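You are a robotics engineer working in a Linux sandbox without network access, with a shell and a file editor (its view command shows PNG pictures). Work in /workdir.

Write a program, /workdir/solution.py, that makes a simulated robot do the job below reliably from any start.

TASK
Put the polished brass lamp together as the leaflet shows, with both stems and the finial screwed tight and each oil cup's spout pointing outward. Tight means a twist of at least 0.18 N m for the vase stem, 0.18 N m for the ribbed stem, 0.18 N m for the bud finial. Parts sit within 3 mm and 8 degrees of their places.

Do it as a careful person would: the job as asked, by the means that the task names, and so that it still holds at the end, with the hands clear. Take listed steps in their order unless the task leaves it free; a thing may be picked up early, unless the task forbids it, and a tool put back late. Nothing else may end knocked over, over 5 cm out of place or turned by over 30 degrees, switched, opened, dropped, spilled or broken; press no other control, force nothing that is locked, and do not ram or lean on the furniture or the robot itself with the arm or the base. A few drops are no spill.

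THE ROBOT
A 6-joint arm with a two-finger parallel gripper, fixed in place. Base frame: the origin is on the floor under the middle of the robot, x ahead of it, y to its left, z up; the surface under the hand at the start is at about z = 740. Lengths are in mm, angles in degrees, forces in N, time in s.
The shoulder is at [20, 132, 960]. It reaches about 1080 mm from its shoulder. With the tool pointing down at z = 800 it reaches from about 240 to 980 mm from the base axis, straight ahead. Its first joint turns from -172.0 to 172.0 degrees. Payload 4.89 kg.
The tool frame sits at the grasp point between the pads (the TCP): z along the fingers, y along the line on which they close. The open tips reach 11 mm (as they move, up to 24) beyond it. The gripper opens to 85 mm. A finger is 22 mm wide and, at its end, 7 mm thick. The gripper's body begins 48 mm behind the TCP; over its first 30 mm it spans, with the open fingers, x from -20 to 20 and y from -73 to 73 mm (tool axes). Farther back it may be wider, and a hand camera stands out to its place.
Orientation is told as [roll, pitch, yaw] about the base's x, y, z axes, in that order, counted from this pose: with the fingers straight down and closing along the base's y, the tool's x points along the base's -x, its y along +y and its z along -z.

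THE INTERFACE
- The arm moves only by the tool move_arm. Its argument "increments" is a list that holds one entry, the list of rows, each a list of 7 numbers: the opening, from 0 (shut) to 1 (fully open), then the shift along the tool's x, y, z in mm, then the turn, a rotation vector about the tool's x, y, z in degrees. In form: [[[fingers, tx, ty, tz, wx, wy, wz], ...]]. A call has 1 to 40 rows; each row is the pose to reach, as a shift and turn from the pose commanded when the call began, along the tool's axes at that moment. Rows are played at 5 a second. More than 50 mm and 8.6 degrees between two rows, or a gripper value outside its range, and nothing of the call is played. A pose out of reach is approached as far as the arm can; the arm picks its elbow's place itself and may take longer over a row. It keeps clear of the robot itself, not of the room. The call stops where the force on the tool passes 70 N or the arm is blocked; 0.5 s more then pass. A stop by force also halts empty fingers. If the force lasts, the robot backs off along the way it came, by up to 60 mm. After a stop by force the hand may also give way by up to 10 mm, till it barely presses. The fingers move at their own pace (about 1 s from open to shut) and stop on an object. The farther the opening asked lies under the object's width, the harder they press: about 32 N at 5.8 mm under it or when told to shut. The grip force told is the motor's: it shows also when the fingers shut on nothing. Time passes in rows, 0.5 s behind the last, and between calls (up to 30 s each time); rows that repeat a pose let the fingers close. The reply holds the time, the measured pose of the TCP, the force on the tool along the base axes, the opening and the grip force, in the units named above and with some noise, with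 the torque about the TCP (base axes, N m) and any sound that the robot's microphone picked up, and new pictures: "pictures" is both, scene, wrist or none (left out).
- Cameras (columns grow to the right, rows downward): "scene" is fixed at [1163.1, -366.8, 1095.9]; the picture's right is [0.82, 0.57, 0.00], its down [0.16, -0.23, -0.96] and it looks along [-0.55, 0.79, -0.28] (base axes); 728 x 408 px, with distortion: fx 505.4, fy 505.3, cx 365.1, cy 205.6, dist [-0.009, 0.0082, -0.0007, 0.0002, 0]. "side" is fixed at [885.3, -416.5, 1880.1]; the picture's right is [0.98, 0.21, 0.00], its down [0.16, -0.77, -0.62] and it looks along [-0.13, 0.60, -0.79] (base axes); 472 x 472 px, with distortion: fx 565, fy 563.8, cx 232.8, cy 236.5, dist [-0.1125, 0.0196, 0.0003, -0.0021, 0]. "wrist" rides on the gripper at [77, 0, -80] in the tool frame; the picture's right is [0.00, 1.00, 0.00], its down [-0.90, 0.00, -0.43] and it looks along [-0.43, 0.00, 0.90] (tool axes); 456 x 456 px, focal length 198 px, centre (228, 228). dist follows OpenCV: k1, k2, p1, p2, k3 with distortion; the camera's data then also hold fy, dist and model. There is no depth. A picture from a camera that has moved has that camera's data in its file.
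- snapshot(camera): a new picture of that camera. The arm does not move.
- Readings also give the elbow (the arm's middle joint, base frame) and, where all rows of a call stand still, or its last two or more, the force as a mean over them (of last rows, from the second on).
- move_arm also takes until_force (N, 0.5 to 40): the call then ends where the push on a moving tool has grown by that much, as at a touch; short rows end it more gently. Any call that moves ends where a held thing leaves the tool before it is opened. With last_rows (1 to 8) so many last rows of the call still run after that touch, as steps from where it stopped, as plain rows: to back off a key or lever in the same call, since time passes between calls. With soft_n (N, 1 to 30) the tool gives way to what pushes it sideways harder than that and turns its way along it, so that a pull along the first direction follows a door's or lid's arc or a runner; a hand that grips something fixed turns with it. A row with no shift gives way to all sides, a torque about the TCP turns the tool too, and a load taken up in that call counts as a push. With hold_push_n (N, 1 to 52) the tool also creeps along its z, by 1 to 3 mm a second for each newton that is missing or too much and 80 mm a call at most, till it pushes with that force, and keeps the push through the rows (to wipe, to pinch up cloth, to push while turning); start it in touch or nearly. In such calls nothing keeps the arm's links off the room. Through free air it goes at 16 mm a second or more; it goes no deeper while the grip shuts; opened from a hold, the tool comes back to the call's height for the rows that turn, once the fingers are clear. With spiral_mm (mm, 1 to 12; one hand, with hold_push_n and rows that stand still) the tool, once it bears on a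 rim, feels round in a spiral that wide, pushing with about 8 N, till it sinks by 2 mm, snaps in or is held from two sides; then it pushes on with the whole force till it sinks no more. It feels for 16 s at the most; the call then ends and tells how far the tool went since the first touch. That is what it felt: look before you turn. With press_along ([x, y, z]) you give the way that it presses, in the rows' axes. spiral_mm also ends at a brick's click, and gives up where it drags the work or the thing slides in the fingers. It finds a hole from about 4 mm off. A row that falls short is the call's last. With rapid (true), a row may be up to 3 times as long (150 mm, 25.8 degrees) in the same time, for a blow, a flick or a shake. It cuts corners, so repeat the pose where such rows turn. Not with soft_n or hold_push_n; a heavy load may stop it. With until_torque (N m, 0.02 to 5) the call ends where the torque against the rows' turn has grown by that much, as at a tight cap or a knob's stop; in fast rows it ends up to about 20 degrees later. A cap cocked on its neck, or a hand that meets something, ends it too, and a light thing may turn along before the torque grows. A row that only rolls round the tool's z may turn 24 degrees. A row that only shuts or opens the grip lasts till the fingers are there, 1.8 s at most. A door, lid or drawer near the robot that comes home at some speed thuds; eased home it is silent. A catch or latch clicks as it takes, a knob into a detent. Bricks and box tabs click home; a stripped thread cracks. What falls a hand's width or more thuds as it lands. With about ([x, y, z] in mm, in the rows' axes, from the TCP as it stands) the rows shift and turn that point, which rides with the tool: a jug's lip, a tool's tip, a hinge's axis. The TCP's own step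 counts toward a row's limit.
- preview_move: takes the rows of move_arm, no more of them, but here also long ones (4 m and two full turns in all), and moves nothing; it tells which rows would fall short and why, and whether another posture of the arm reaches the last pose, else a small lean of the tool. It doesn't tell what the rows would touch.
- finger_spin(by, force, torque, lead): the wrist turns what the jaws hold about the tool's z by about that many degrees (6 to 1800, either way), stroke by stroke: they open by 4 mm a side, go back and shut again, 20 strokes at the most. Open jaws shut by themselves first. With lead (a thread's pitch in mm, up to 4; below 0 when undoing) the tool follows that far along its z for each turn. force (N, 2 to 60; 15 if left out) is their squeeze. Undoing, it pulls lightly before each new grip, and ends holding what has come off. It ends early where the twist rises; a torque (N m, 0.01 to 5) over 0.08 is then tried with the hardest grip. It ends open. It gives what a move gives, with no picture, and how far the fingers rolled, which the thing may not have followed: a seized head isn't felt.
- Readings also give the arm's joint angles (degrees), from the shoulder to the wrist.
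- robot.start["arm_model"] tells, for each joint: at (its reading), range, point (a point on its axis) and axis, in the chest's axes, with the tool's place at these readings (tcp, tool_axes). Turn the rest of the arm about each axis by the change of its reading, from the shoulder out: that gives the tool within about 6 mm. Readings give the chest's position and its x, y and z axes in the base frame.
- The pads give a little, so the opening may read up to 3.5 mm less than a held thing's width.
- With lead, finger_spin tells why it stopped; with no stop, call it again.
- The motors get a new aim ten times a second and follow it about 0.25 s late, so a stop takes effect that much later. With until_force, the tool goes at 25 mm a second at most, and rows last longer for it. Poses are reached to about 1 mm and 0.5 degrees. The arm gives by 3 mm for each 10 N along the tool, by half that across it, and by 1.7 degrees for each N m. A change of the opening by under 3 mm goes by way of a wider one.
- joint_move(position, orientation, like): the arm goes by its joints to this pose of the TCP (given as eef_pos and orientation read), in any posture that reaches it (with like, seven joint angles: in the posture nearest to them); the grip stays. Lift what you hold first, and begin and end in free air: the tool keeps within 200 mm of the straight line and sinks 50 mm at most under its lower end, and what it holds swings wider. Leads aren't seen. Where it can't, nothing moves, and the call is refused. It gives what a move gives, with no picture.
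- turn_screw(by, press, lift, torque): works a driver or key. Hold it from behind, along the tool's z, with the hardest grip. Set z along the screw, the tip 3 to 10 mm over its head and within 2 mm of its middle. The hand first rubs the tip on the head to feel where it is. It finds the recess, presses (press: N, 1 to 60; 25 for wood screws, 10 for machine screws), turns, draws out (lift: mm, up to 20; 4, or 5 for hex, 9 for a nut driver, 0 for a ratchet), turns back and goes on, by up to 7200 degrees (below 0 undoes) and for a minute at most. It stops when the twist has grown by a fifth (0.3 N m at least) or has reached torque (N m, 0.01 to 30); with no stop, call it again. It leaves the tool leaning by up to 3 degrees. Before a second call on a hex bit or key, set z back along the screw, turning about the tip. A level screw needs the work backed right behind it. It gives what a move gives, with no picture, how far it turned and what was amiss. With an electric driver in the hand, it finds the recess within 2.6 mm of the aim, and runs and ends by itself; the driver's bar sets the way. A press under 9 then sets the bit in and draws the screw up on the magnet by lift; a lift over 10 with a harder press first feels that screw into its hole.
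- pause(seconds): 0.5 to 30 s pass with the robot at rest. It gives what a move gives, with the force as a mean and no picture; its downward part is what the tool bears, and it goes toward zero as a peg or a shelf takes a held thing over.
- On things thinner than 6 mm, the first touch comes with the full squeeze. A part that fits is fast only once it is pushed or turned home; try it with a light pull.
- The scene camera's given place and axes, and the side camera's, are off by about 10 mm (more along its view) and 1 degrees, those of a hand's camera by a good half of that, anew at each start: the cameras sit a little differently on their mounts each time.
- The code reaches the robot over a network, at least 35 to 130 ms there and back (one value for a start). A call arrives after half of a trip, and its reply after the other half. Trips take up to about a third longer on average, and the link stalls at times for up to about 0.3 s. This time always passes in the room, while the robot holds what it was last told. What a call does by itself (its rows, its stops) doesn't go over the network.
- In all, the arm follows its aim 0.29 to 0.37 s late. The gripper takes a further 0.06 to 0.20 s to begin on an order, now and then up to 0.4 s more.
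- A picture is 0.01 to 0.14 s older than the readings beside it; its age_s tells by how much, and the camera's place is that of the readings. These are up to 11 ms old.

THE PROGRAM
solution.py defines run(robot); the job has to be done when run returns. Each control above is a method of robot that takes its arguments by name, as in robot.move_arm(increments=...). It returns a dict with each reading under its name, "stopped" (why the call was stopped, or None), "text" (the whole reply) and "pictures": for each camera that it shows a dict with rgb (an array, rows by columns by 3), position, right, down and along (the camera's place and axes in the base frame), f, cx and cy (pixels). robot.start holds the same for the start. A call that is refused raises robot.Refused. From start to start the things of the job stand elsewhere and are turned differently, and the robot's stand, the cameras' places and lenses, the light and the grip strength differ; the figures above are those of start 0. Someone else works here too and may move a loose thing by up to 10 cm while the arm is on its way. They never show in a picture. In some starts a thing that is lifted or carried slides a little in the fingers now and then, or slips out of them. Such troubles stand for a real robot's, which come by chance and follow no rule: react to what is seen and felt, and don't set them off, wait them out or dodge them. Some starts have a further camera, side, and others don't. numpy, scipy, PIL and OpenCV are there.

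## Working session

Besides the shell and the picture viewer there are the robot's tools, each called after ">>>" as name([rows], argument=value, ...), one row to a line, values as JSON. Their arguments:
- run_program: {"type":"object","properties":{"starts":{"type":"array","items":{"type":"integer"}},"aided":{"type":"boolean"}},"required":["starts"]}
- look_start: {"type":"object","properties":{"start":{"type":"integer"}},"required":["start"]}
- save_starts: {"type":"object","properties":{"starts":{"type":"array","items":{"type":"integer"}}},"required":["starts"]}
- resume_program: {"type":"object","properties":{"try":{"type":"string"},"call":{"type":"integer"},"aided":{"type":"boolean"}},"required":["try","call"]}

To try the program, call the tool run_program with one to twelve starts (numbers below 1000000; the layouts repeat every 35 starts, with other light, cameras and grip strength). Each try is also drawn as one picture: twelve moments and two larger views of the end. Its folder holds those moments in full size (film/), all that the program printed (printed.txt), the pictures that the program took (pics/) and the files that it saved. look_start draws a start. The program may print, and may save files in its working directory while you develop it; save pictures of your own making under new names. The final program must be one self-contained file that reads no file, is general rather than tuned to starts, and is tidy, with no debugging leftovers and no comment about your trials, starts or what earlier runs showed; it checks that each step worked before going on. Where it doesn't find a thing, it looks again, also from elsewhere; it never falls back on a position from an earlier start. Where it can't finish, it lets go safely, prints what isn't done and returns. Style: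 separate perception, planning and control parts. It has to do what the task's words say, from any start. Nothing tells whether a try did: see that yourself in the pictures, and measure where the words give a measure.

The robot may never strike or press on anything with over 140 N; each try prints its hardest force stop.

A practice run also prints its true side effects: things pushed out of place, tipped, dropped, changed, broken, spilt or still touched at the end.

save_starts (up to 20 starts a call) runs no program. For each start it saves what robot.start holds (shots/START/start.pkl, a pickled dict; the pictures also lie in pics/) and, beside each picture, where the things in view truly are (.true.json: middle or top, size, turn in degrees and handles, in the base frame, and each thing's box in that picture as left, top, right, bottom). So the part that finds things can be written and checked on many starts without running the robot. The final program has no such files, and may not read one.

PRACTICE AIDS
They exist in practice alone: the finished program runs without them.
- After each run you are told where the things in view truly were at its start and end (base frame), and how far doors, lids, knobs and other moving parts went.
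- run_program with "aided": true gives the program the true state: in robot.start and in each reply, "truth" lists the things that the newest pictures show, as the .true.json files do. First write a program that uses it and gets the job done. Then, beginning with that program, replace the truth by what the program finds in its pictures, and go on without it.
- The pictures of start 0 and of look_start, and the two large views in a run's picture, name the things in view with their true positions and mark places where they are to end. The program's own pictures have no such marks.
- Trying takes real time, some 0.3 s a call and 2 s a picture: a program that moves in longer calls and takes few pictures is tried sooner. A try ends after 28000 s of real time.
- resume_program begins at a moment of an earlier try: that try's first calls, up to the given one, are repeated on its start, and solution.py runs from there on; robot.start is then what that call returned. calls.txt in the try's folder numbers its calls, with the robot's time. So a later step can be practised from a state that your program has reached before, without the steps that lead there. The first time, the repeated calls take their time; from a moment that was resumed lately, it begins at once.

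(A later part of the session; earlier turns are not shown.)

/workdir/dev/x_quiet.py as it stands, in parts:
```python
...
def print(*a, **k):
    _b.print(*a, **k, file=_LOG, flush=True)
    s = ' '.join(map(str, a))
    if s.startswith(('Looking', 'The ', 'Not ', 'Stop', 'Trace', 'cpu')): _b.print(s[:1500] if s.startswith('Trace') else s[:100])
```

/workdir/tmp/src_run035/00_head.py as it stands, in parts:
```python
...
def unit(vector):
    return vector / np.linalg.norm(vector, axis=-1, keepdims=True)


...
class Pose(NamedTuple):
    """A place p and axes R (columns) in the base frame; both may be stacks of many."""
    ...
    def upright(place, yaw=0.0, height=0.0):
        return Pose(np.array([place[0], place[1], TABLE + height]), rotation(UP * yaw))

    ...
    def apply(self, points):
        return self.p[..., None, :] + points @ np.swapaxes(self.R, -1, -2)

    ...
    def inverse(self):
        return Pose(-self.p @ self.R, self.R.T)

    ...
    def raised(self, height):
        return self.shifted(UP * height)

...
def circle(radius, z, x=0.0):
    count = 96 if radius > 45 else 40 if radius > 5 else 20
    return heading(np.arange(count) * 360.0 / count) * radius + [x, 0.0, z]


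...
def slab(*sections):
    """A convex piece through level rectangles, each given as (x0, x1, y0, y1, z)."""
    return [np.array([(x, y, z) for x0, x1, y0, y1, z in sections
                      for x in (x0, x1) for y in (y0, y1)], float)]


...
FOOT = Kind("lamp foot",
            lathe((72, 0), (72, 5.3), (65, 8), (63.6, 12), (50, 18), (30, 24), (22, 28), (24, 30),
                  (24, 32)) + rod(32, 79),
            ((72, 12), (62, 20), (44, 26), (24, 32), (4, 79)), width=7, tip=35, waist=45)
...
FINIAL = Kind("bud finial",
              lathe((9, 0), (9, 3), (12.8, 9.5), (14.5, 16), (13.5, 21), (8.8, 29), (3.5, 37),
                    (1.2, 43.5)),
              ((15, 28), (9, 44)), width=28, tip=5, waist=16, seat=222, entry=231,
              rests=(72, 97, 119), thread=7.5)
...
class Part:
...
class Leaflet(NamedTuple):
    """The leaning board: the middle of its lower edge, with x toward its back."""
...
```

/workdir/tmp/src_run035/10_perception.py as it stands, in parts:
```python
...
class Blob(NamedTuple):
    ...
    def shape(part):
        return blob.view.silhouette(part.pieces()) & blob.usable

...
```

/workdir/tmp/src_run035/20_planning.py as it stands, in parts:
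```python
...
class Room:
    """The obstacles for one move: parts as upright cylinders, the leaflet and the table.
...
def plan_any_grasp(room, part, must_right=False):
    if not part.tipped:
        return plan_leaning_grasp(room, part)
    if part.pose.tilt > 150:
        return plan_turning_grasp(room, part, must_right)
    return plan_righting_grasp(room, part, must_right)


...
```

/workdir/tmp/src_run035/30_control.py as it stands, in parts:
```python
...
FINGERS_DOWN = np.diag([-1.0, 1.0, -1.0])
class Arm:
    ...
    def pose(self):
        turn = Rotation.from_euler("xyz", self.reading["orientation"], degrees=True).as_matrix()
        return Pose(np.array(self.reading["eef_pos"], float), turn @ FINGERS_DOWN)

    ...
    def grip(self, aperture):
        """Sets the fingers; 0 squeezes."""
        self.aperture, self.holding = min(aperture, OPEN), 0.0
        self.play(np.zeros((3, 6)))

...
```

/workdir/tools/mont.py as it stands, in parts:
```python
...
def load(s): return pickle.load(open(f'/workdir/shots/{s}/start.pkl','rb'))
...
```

View /workdir/tmp/w170.png

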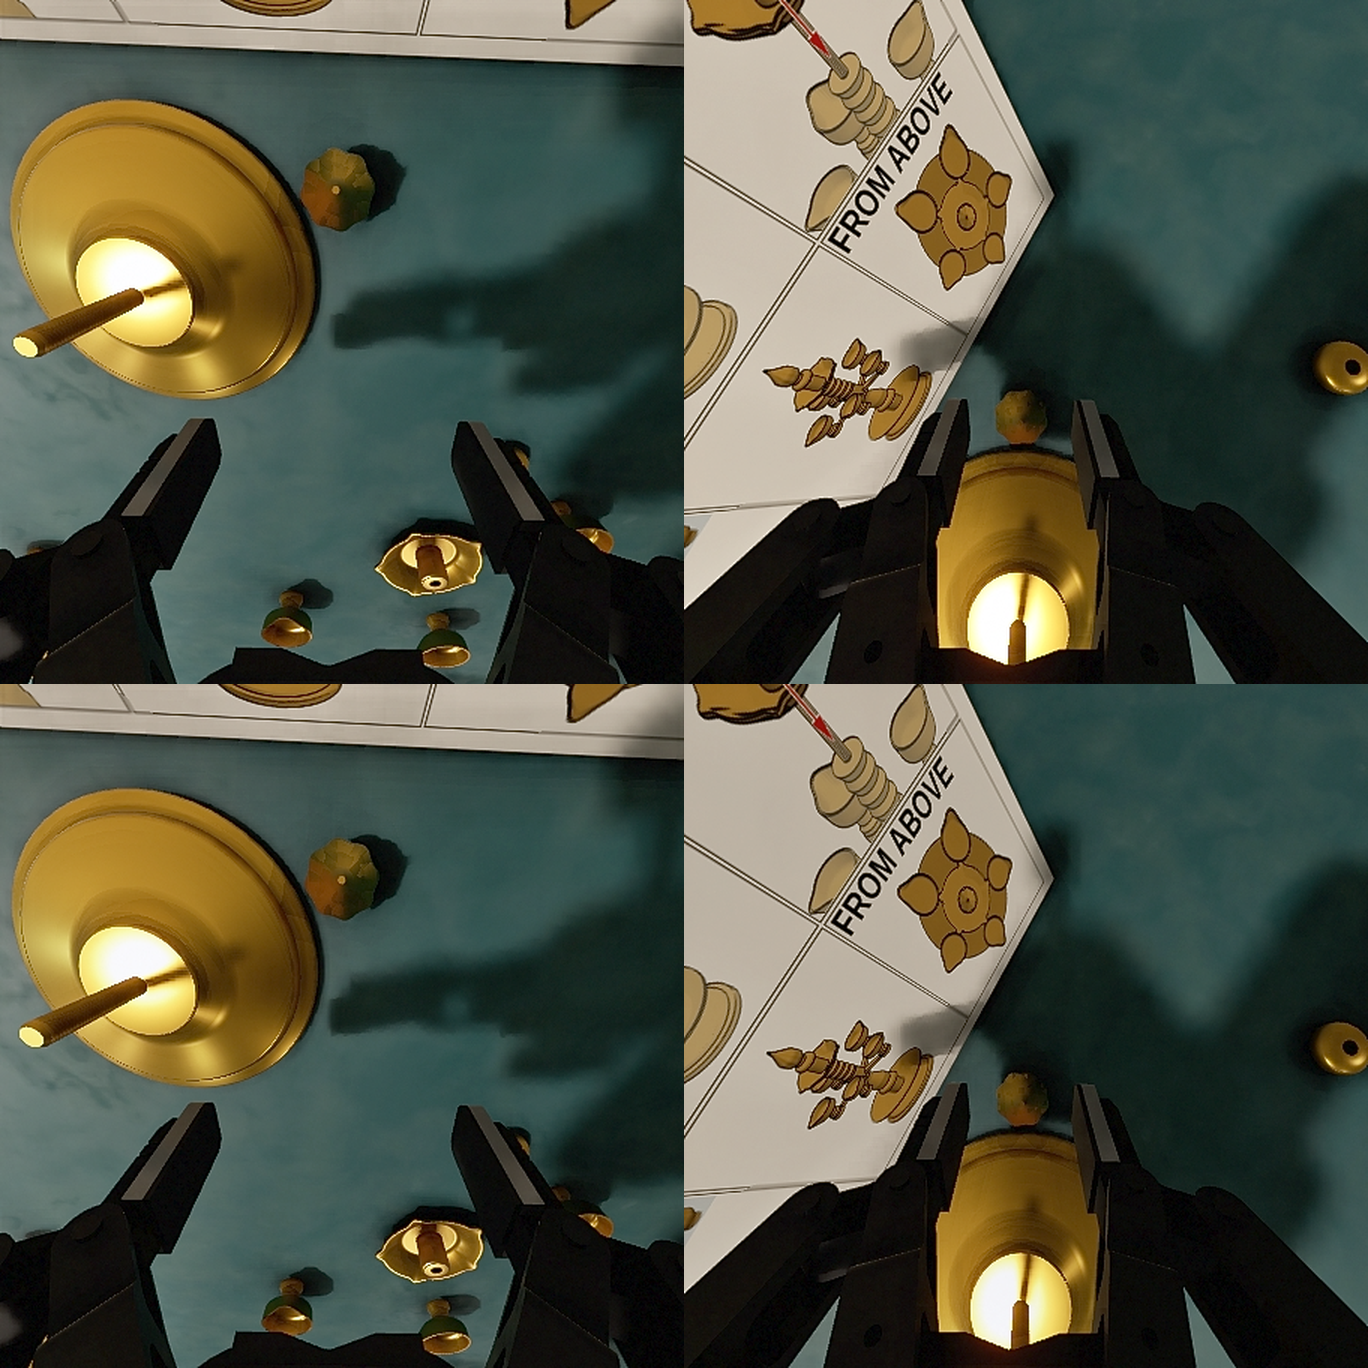

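```bash
cd /workdir; cat > tmp/t170.py <<'E'
exec(open('/workdir/dev/lib.py').read())
W=pickle.load(open('tmp/worlds.pkl','rb')); w=W[30]
leaf=Leaflet(Pose(*w['leaflet']))
foot=Part(FOOT,Pose.upright([775,574])); fin=Part(FINIAL,Pose.upright([863,543]))
room=Room([foot],leaf)
g=plan_any_grasp(room,fin)
print(g and (g.pose.p,g.pose.R[:,2],g.gap,g.approach))
if g:
    for h in (0,5,10,20): print(h,g.pose.raised(h).inverse().apply(np.array([[775,574,819.]])))
E
python tmp/t170.py; cat runs/039_start165/calls.txt | awk '$2>1000{printf "%s %s %s | ", $1,$2,substr($4,1,4)}'; ls runs/039_start165/pics | grep png | tail -62 | cut -c1-3 | tr '\n' ' '; ls runs/039_start165/film
```

```text
(array([854.79, 545.99, 771.03]), array([ 0.53, -0.19, -0.83]), np.float64(12.12269752427197), array([ 0. ,  0. , 52.5]))
0 [[-43.28   0.97 -87.06]]
5 [[-46.08   0.97 -82.91]]
10 [[-48.87   0.97 -78.77]]
20 [[-54.46   0.97 -70.48]]
351 1001.2 move | 352 1001.3 snap | 353 1003.5 move | 354 1007.0 move | 355 1007.1 snap | 356 1009.2 move | 357 1010.6 move | 358 1011.9 move | 359 1013.6 move | 360 1015.4 move | 361 1021.1 move | 362 1022.8 move | 363 1024.1 move | 364 1025.4 move | 365 1029.1 move | 366 1031.3 move | 367 1033.0 move | 368 1034.8 move | 369 1036.7 move | 370 1036.8 snap | 371 1040.7 move | 372 1040.8 snap | 373 1043.4 move | 374 1045.0 move | 375 1045.1 snap | 376 1048.7 move | 377 1050.0 move | 378 1051.9 move | 379 1053.6 move | 380 1056.3 move | 381 1057.6 move | 382 1060.0 move | 383 1063.8 move | 384 1066.3 move | 385 1066.3 snap | 386 1068.6 move | 387 1068.6 snap | 388 1070.8 move | 389 1070.9 snap | 390 1073.2 move | 391 1073.3 snap | 392 1075.5 move | 393 1075.6 snap | 394 1081.2 move | 395 1081.3 snap | 396 1083.5 move | 397 1083.6 snap | 398 1087.8 move | 399 1087.9 snap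 | 400 1091.4 move | 401 1091.5 snap | 402 1093.2 move | 403 1093.2 snap | 404 1098.3 move | 405 1098.3 snap | 406 1102.2 move | 407 1106.5 move | 408 1106.6 snap | 409 1110.2 move | 410 1111.5 move | 411 1113.2 move | 412 1114.9 move | 413 1116.4 move | 414 1120.2 move | 415 1121.9 move | 416 1123.8 move | 417 1125.4 move | 418 1127.5 move | 419 1127.6 snap | 420 1129.6 move | 421 1129.6 snap | 422 1131.8 move | 423 1131.8 snap | 424 1135.8 move | 425 1135.9 snap | 426 1138.6 move | 427 1142.6 move | 428 1142.7 snap | 429 1145.7 move | 430 1147.0 move | 431 1148.3 move | 432 1150.0 move | 433 1151.7 move | 434 1166.9 move | 435 1168.2 move | 436 1169.5 move | 437 1170.7 move | 438 1172.0 move | 439 1174.1 move | 440 1178.7 move | 441 1181.2 move | 442 1181.3 snap | 443 1183.5 move | 444 1183.5 snap | 445 1185.7 move | 446 1185.8 snap | 447 1188.0 move | 448 1188.1 snap | 449 1190.3 move | 450 1190.4 snap | 451 1196.0 move | 452 1196.0 snap | 453 1198.2 move | 454 1198.3 snap | 455 1202.0 move | 456 1202.0 snap | 457 1205.4 move | 458 1205.4 snap | 459 1207.4 move | 460 1207.5 snap | 461 1211.2 move | 462 1211.3 snap | 463 1215.8 move | 464 1215.9 snap | 465 1218.6 move | 466 1227.0 move | 467 1227.1 snap | 468 1230.1 move | 469 1231.8 move | 470 1233.5 move | 471 1238.9 move | 472 1242.8 move | 473 1244.5 move | 474 1246.4 move | 475 1250.9 move | 476 1253.0 move | 477 1253.1 snap | 478 1255.5 move | 479 1257.5 move | 480 1257.6 snap | 481 1261.2 move | 482 1262.5 move | 483 1263.8 move | 484 1265.1 move | 485 1266.8 move | 486 1268.5 move | 487 1273.3 move | 488 1274.8 move | 489 1276.2 move | 490 1277.5 move | 491 1279.8 move | 492 1284.3 move | 493 1351.5 fing | 494 1416.1 fing | 495 1462.7 fing | 496 1464.0 move | 497 1465.9 move | 498 1467.9 move | 499 1469.8 move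 | 500 1469.9 snap | 501 1472.0 move | 502 1472.0 snap | 503 1474.6 move | 504 1474.7 snap | 505 1476.9 move | 506 1477.0 snap | 507 1480.6 move | 508 1480.6 snap | 509 1482.7 move | 510 1482.8 snap | 511 1488.3 move | 512 1488.4 snap | 513 1490.2 move | 514 1493.3 move | 267 270 283 285 288 305 307 310 326 328 331 349 351 354 376 378 381 396 398 401 417 419 422 432 434 436 438 440 442 444 447 449 451 453 456 467 469 471 473 476 491 493 495 497 499 501 503 505 507 510 512 514 517 527 530 553 555 557 559 561 563 565 00_0s.png
01_46s.png
02_79s.png
03_131s.png
04_190s.png
05_270s.png
06_339s.png
07_572s.png
08_876s.png
09_1146s.png
10_1273s.png
11_1493s.png
```

```bash
cd /workdir; python - <<'E'
from PIL import Image
d='runs/039_start170/film/'
import os; print(sorted(os.listdir(d)))
fs=sorted(os.listdir(d))
a=Image.open(d+fs[1]).convert('RGB').point(lambda v:255*(v/255)**.5).crop((330,60,480,270)).resize((750,1050),Image.LANCZOS)
b=Image.open(d+fs[7]).convert('RGB').point(lambda v:255*(v/255)**.5).crop((170,20,290,188)).resize((750,1050),Image.LANCZOS)
M=Image.new('RGB',(1500,1050)); M.paste(a,(0,0)); M.paste(b,(750,0)); M.save('tmp/grip.png')
E
```

```text
['00_0s.png', '01_52s.png', '02_82s.png', '03_133s.png', '04_170s.png', '05_249s.png', '06_318s.png', '07_473s.png', '08_589s.png', '09_818s.png', '10_963s.png', '11_1119s.png']
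```

View /workdir/tmp/grip.png

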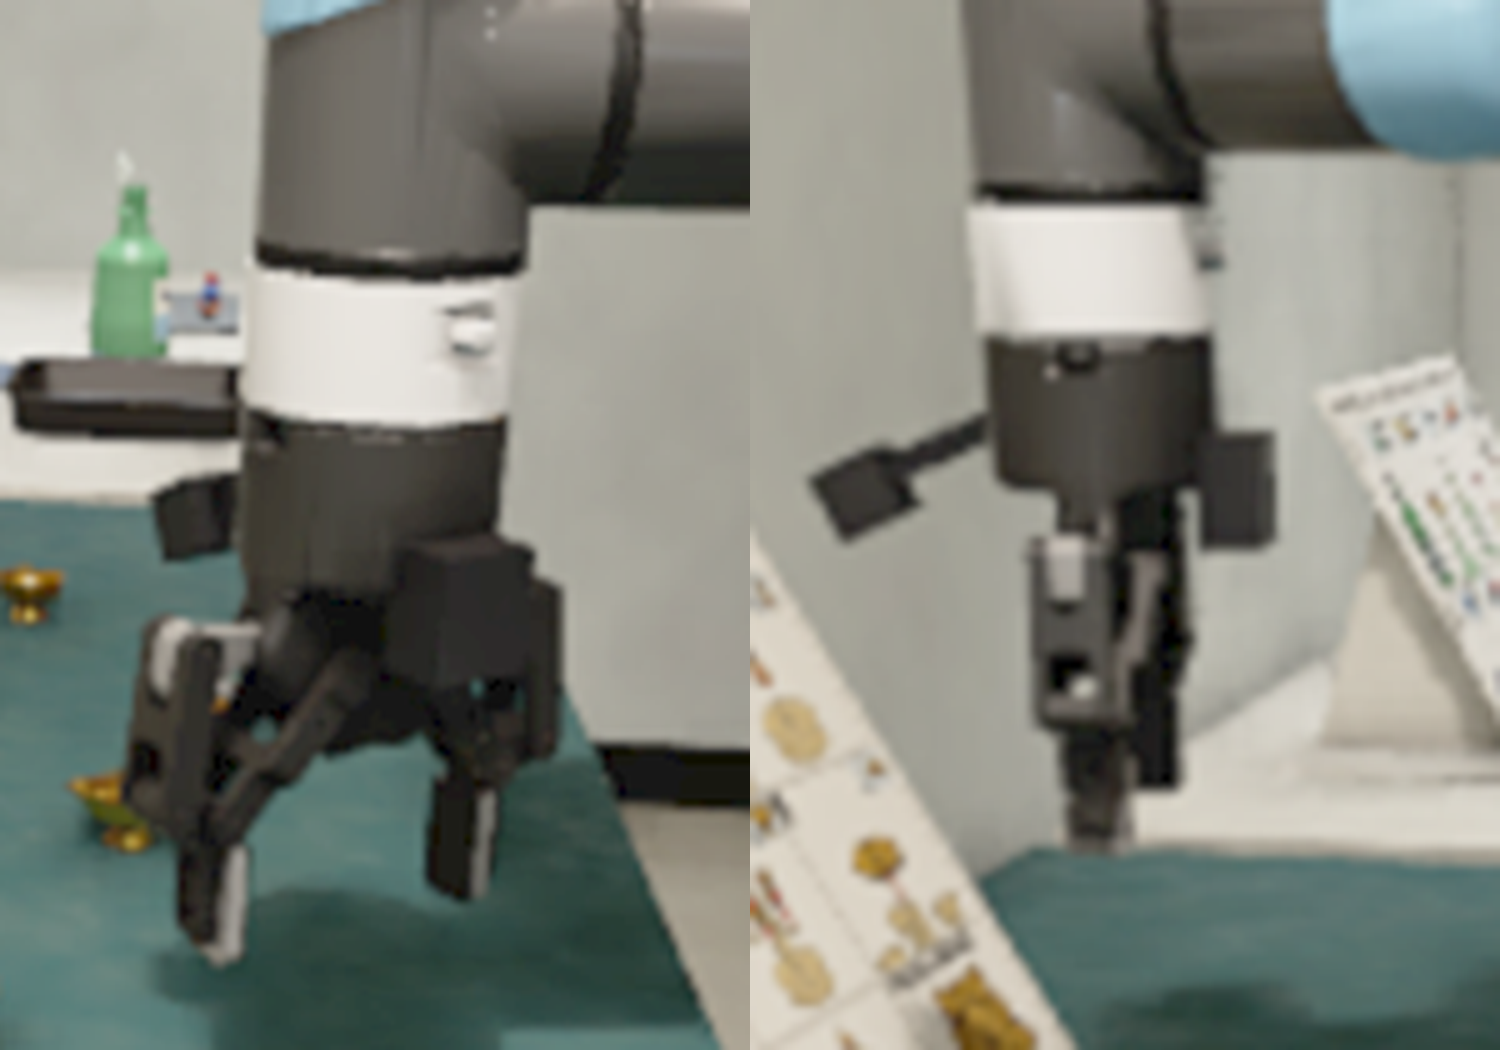

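```bash
cd /workdir; cat > tmp/box.py <<'E'
exec(open('/workdir/dev/lib.py').read())
from PIL import Image
rows=[]
for s in range(40):
    st=pickle.load(open(f'shots/{s}/start.pkl','rb'))
    R=Rotation.from_euler('xyz',st['orientation'],degrees=True).as_matrix()@FINGERS_DOWN
    H=Pose(np.array(st['eef_pos'],float),R)
    for cam in ('scene','side'):
        if cam not in st['pictures']: continue
        p=st['pictures'][cam]; C=np.array([p['right'],p['down'],p['along']]).T; c=np.array(p['position'])
        mid=H.apply(np.array([[0,0,-90.]]))[0]; l=(mid-c)@C; u=l[:2]/l[2]*p['f']+[p['cx'],p['cy']]
        d=unit(c-mid)@R
        h,w=p['rgb'].shape[:2]
        if 30<u[0]<w-30 and 20<u[1]<h-30: rows.append((s,cam,round(l[2]/p['f'],2),d.round(2),u.round()))
for r in rows: print(*r)
E
python tmp/box.py
```

```text
0 scene 1.68 [-0.7  -0.72  0.04] [277.  33.]
0 side 1.87 [-0.33 -0.65 -0.69] [123. 164.]
1 scene 1.07 [-0.83 -0.53 -0.15] [210.  81.]
1 side 1.25 [-0.28 -0.13 -0.95] [126. 384.]
2 scene 1.63 [ 0.87  0.42 -0.24] [591.  88.]
2 side 2.02 [ 0.58  0.35 -0.74] [404. 170.]
3 side 3.63 [-0.22 -0.9  -0.38] [131. 149.]
4 scene 1.72 [-0.7  -0.71 -0.09] [296.  33.]
4 side 2.17 [ 0.73  0.51 -0.46] [317. 104.]
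5 scene 0.82 [ 0.89  0.44 -0.03] [576.  57.]
5 side 1.31 [ 0.22  0.32 -0.92] [350. 375.]
6 scene 1.46 [-0.4  -0.92 -0.  ] [108.  53.]
6 side 2.12 [-0.61 -0.69 -0.4 ] [ 61. 102.]
7 scene 1.65 [-0.02 -0.99 -0.15] [213.  27.]
7 side 2.04 [ 0.15  0.88 -0.45] [367. 126.]
8 scene 2.02 [ 0.73  0.68 -0.08] [616.  51.]
8 side 1.67 [-0.31 -0.35 -0.88] [114. 336.]
9 scene 0.95 [-0.45 -0.89  0.07] [222.  26.]
9 side 2.32 [ 0.63  0.5  -0.59] [380.  99.]
10 scene 1.68 [ 0.97  0.18 -0.16] [434.  73.]
10 side 2.18 [ 0.73  0.28 -0.63] [273. 150.]
11 side 1.9 [-0.36 -0.7  -0.62] [109.  99.]
12 scene 0.92 [-0.77 -0.6  -0.19] [117.  92.]
13 side 1.9 [ 0.76  0.56 -0.32] [354.  50.]
14 side 2.17 [-0.4  -0.69 -0.61] [85. 62.]
15 scene 2.47 [ 0.84  0.53 -0.1 ] [512. 107.]
15 side 2.12 [ 0.64  0.64 -0.43] [405. 109.]
16 scene 1.99 [-0.57 -0.8  -0.19] [173.  43.]
16 side 3.14 [-0.43 -0.75 -0.5 ] [115. 142.]
17 scene 2.39 [ 0.9   0.37 -0.22] [468.  88.]
17 side 2.19 [ 0.63  0.69 -0.36] [304.  76.]
18 scene 1.71 [ 0.48 -0.87 -0.08] [180.  56.]
18 side 2.25 [ 0.25 -0.85 -0.47] [121. 111.]
19 scene 1.07 [-0.67 -0.71 -0.22] [108. 121.]
19 side 1.89 [-0.03 -0.37 -0.93] [197. 378.]
20 scene 2.25 [ 0.39 -0.9  -0.19] [182.  63.]
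20 side 2.73 [ 0.17 -0.71 -0.69] [ 91. 145.]
21 side 2.04 [ 0.83  0.06 -0.56] [299. 113.]
22 scene 1.67 [-0.52 -0.82 -0.24] [194.  73.]
22 side 1.49 [ 0.62  0.51 -0.6 ] [399. 172.]
23 scene 1.71 [ 0.47 -0.88 -0.07] [196.  39.]
23 side 1.9 [ 0.14 -0.8  -0.58] [ 85. 102.]
24 scene 2.01 [ 0.88  0.46 -0.1 ] [487.  53.]
24 side 1.94 [ 0.71  0.24 -0.66] [356. 141.]
25 scene 2.27 [-0.36 -0.93 -0.02] [268.  85.]
25 side 1.99 [-0.3  -0.78 -0.54] [132. 134.]
26 scene 1.93 [ 0.9   0.42 -0.11] [499.  65.]
26 side 2.57 [ 0.7   0.41 -0.58] [315. 148.]
27 scene 1.83 [-0.36 -0.93  0.02] [200.  25.]
27 side 3.01 [-0.34 -0.87 -0.36] [158. 115.]
28 scene 1.89 [-0.36 -0.93  0.06] [137.  41.]
28 side 2.57 [-0.44 -0.74 -0.52] [ 74. 133.]
29 scene 2.37 [-0.27 -0.92 -0.27] [247. 100.]
29 side 3.8 [-0.12 -0.86 -0.5 ] [167. 181.]
30 scene 1.34 [-0.55 -0.84 -0.03] [228.  55.]
30 side 1.77 [ 0.64  0.54 -0.55] [388. 108.]
31 side 2.43 [ 0.29  0.85 -0.44] [366.  75.]
32 side 2.74 [ 0.81  0.37 -0.46] [345. 115.]
33 side 1.83 [-0.48 -0.71 -0.52] [85. 73.]
34 scene 1.64 [-0.27 -0.96 -0.09] [222.  34.]
34 side 1.97 [ 0.87  0.22 -0.44] [293. 136.]
35 side 2.08 [-0.53 -0.69 -0.48] [41. 68.]
36 scene 1.44 [ 1.   -0.05  0.08] [353.  46.]
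36 side 1.88 [-0.17 -0.87 -0.47] [116. 138.]
37 scene 1.97 [-0.61 -0.79 -0.05] [218.  51.]
37 side 2.87 [-0.23 -0.81 -0.54] [125. 141.]
38 side 2.98 [ 0.82  0.47 -0.33] [369. 116.]
39 scene 1.31 [ 0.98  0.18 -0.13] [438.  50.]
39 side 2.65 [-0.17 -0.73 -0.66] [132. 190.]
```

```bash
cd /workdir; cat > tmp/box2.py <<'E'
exec(open('/workdir/dev/lib.py').read())
from PIL import Image
import sys
def tile(s,cam,shift=(0,0),balls=True,Z=0.4):
    st=pickle.load(open(f'shots/{s}/start.pkl','rb'))
    R=Rotation.from_euler('xyz',st['orientation'],degrees=True).as_matrix()@FINGERS_DOWN
    H=Pose(np.array(st['eef_pos'],float),R)
    p=st['pictures'][cam]; C=np.array([p['right'],p['down'],p['along']]).T; c=np.array(p['position'])
    def pr(P):
        l=(H.apply(np.atleast_2d(P))-c)@C; return l[:,:2]/l[:,2:]*p['f']+[p['cx']-.5,p['cy']-.5]+shift, l[:,2]/p['f']
    (u,),(sc,)=pr(np.array([0,0,-60.])); k=sc/Z
    im=(255*(p['rgb']/255)**.55).astype(np.uint8)
    A=np.array([[k,0,280-k*u[0]],[0,k,260-k*u[1]]]); im=cv2.warpAffine(im,A,(560,520),flags=cv2.INTER_CUBIC)
    to=lambda q:np.round((q-u)*k+[280,260]).astype(int)
    for piece,col in [(slab((-11,11,42.5,49.5,11),(-11,11,42.5,49.5,-25))[0],(0,255,0)),(slab((-11,11,-42.5,-49.5,11),(-11,11,-42.5,-49.5,-25))[0],(0,255,0)),(slab((*BOX[:4],BOX[4]),(*BOX[:4],BOX[5]))[0],(255,0,0)),(np.r_[circle(37.5,-92),circle(37.5,-145)],(0,255,255))]:
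        cv2.polylines(im,[cv2.convexHull(to(pr(piece)[0]).astype(np.int32))],True,col,1)
    cv2.circle(im,tuple(to(pr(np.array([77,0,-80.]))[0])[0]),3,(255,255,0),-1)
    cv2.putText(im,f'{s} {cam}',(5,20),0,.6,(255,0,255),2)
    return im
BOX=(-62,-37,-21,21,-78,-118)
T=[tile(7,'scene'),tile(1,'scene'),tile(19,'scene'),tile(12,'scene'),tile(9,'scene'),tile(30,'scene')]
Image.fromarray(np.vstack([np.hstack(T[:3]),np.hstack(T[3:])])).save('tmp/box.png')
E
python tmp/box2.py
```

```text
(no output)
```

View /workdir/tmp/box.png

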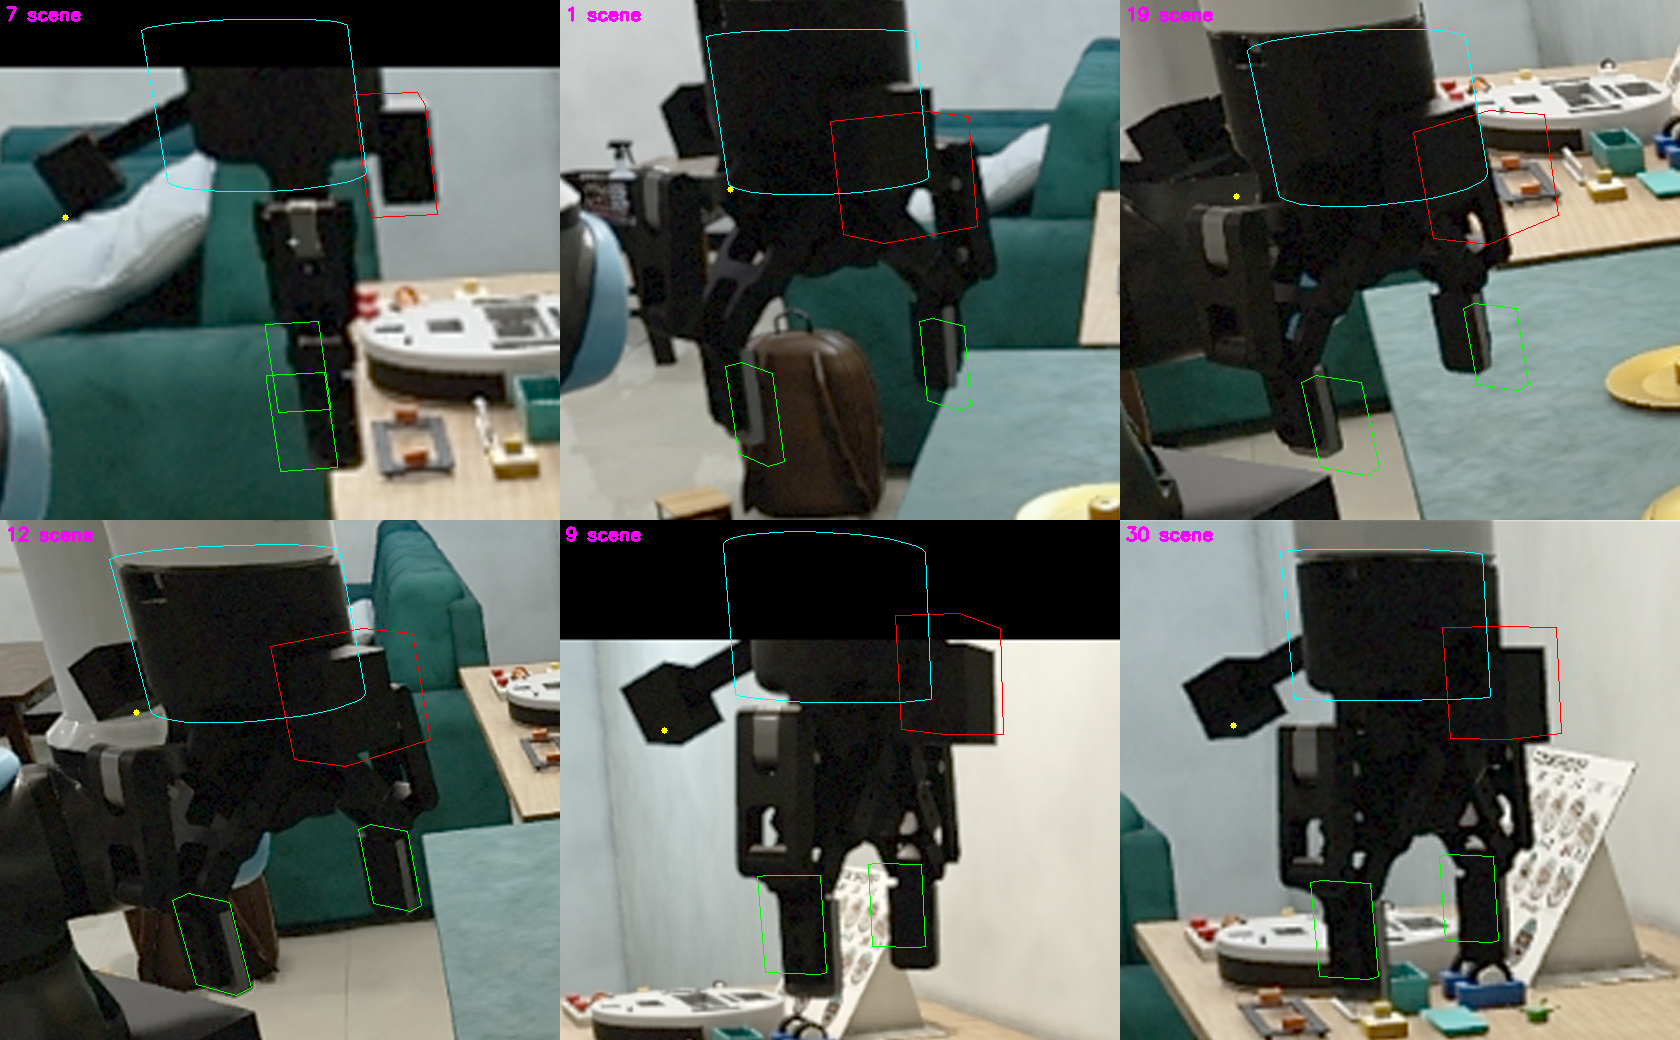

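```bash
cd /workdir; python - <<'E'
from PIL import Image, ImageDraw
import json
d='runs/039_start165/pics/'
ns=['422','453','456','467','469','471','473','476','507','510','512','514']
M=Image.new('RGB',(4*400,3*400))
for k,n in enumerate(ns):
    j=json.load(open(d+n+'_wrist.json'))
    im=Image.open(d+n+'_wrist.png').convert('RGB').point(lambda v:255*(v/255)**.7).resize((400,400),Image.LANCZOS)
    ImageDraw.Draw(im).text((4,4),f"{n} {j['position']} {j['along']}",fill='red')
    M.paste(im,(400*(k%4),400*(k//4)))
M.save('tmp/w165.png')
E
grep -n snap runs/039_start165/calls.txt | tail -48 | awk '{printf "%s ", $2}'; echo; ls runs/039_start165/pics | grep png | tail -48 | cut -c1-3 | tr '\n' ' '
```

```text
950.5 954.9 962.3 996.0 1001.3 1007.1 1036.8 1040.8 1045.1 1066.3 1068.6 1070.9 1073.3 1075.6 1081.3 1083.6 1087.9 1091.5 1093.2 1098.3 1106.6 1127.6 1129.6 1131.8 1135.9 1142.7 1181.3 1183.5 1185.8 1188.1 1190.4 1196.0 1198.3 1202.0 1205.4 1207.5 1211.3 1215.9 1227.1 1253.1 1257.6 1469.9 1472.0 1474.7 1477.0 1480.6 1482.8 1488.4 
376 378 381 396 398 401 417 419 422 432 434 436 438 440 442 444 447 449 451 453 456 467 469 471 473 476 491 493 495 497 499 501 503 505 507 510 512 514 517 527 530 553 555 557 559 561 563 565 
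```

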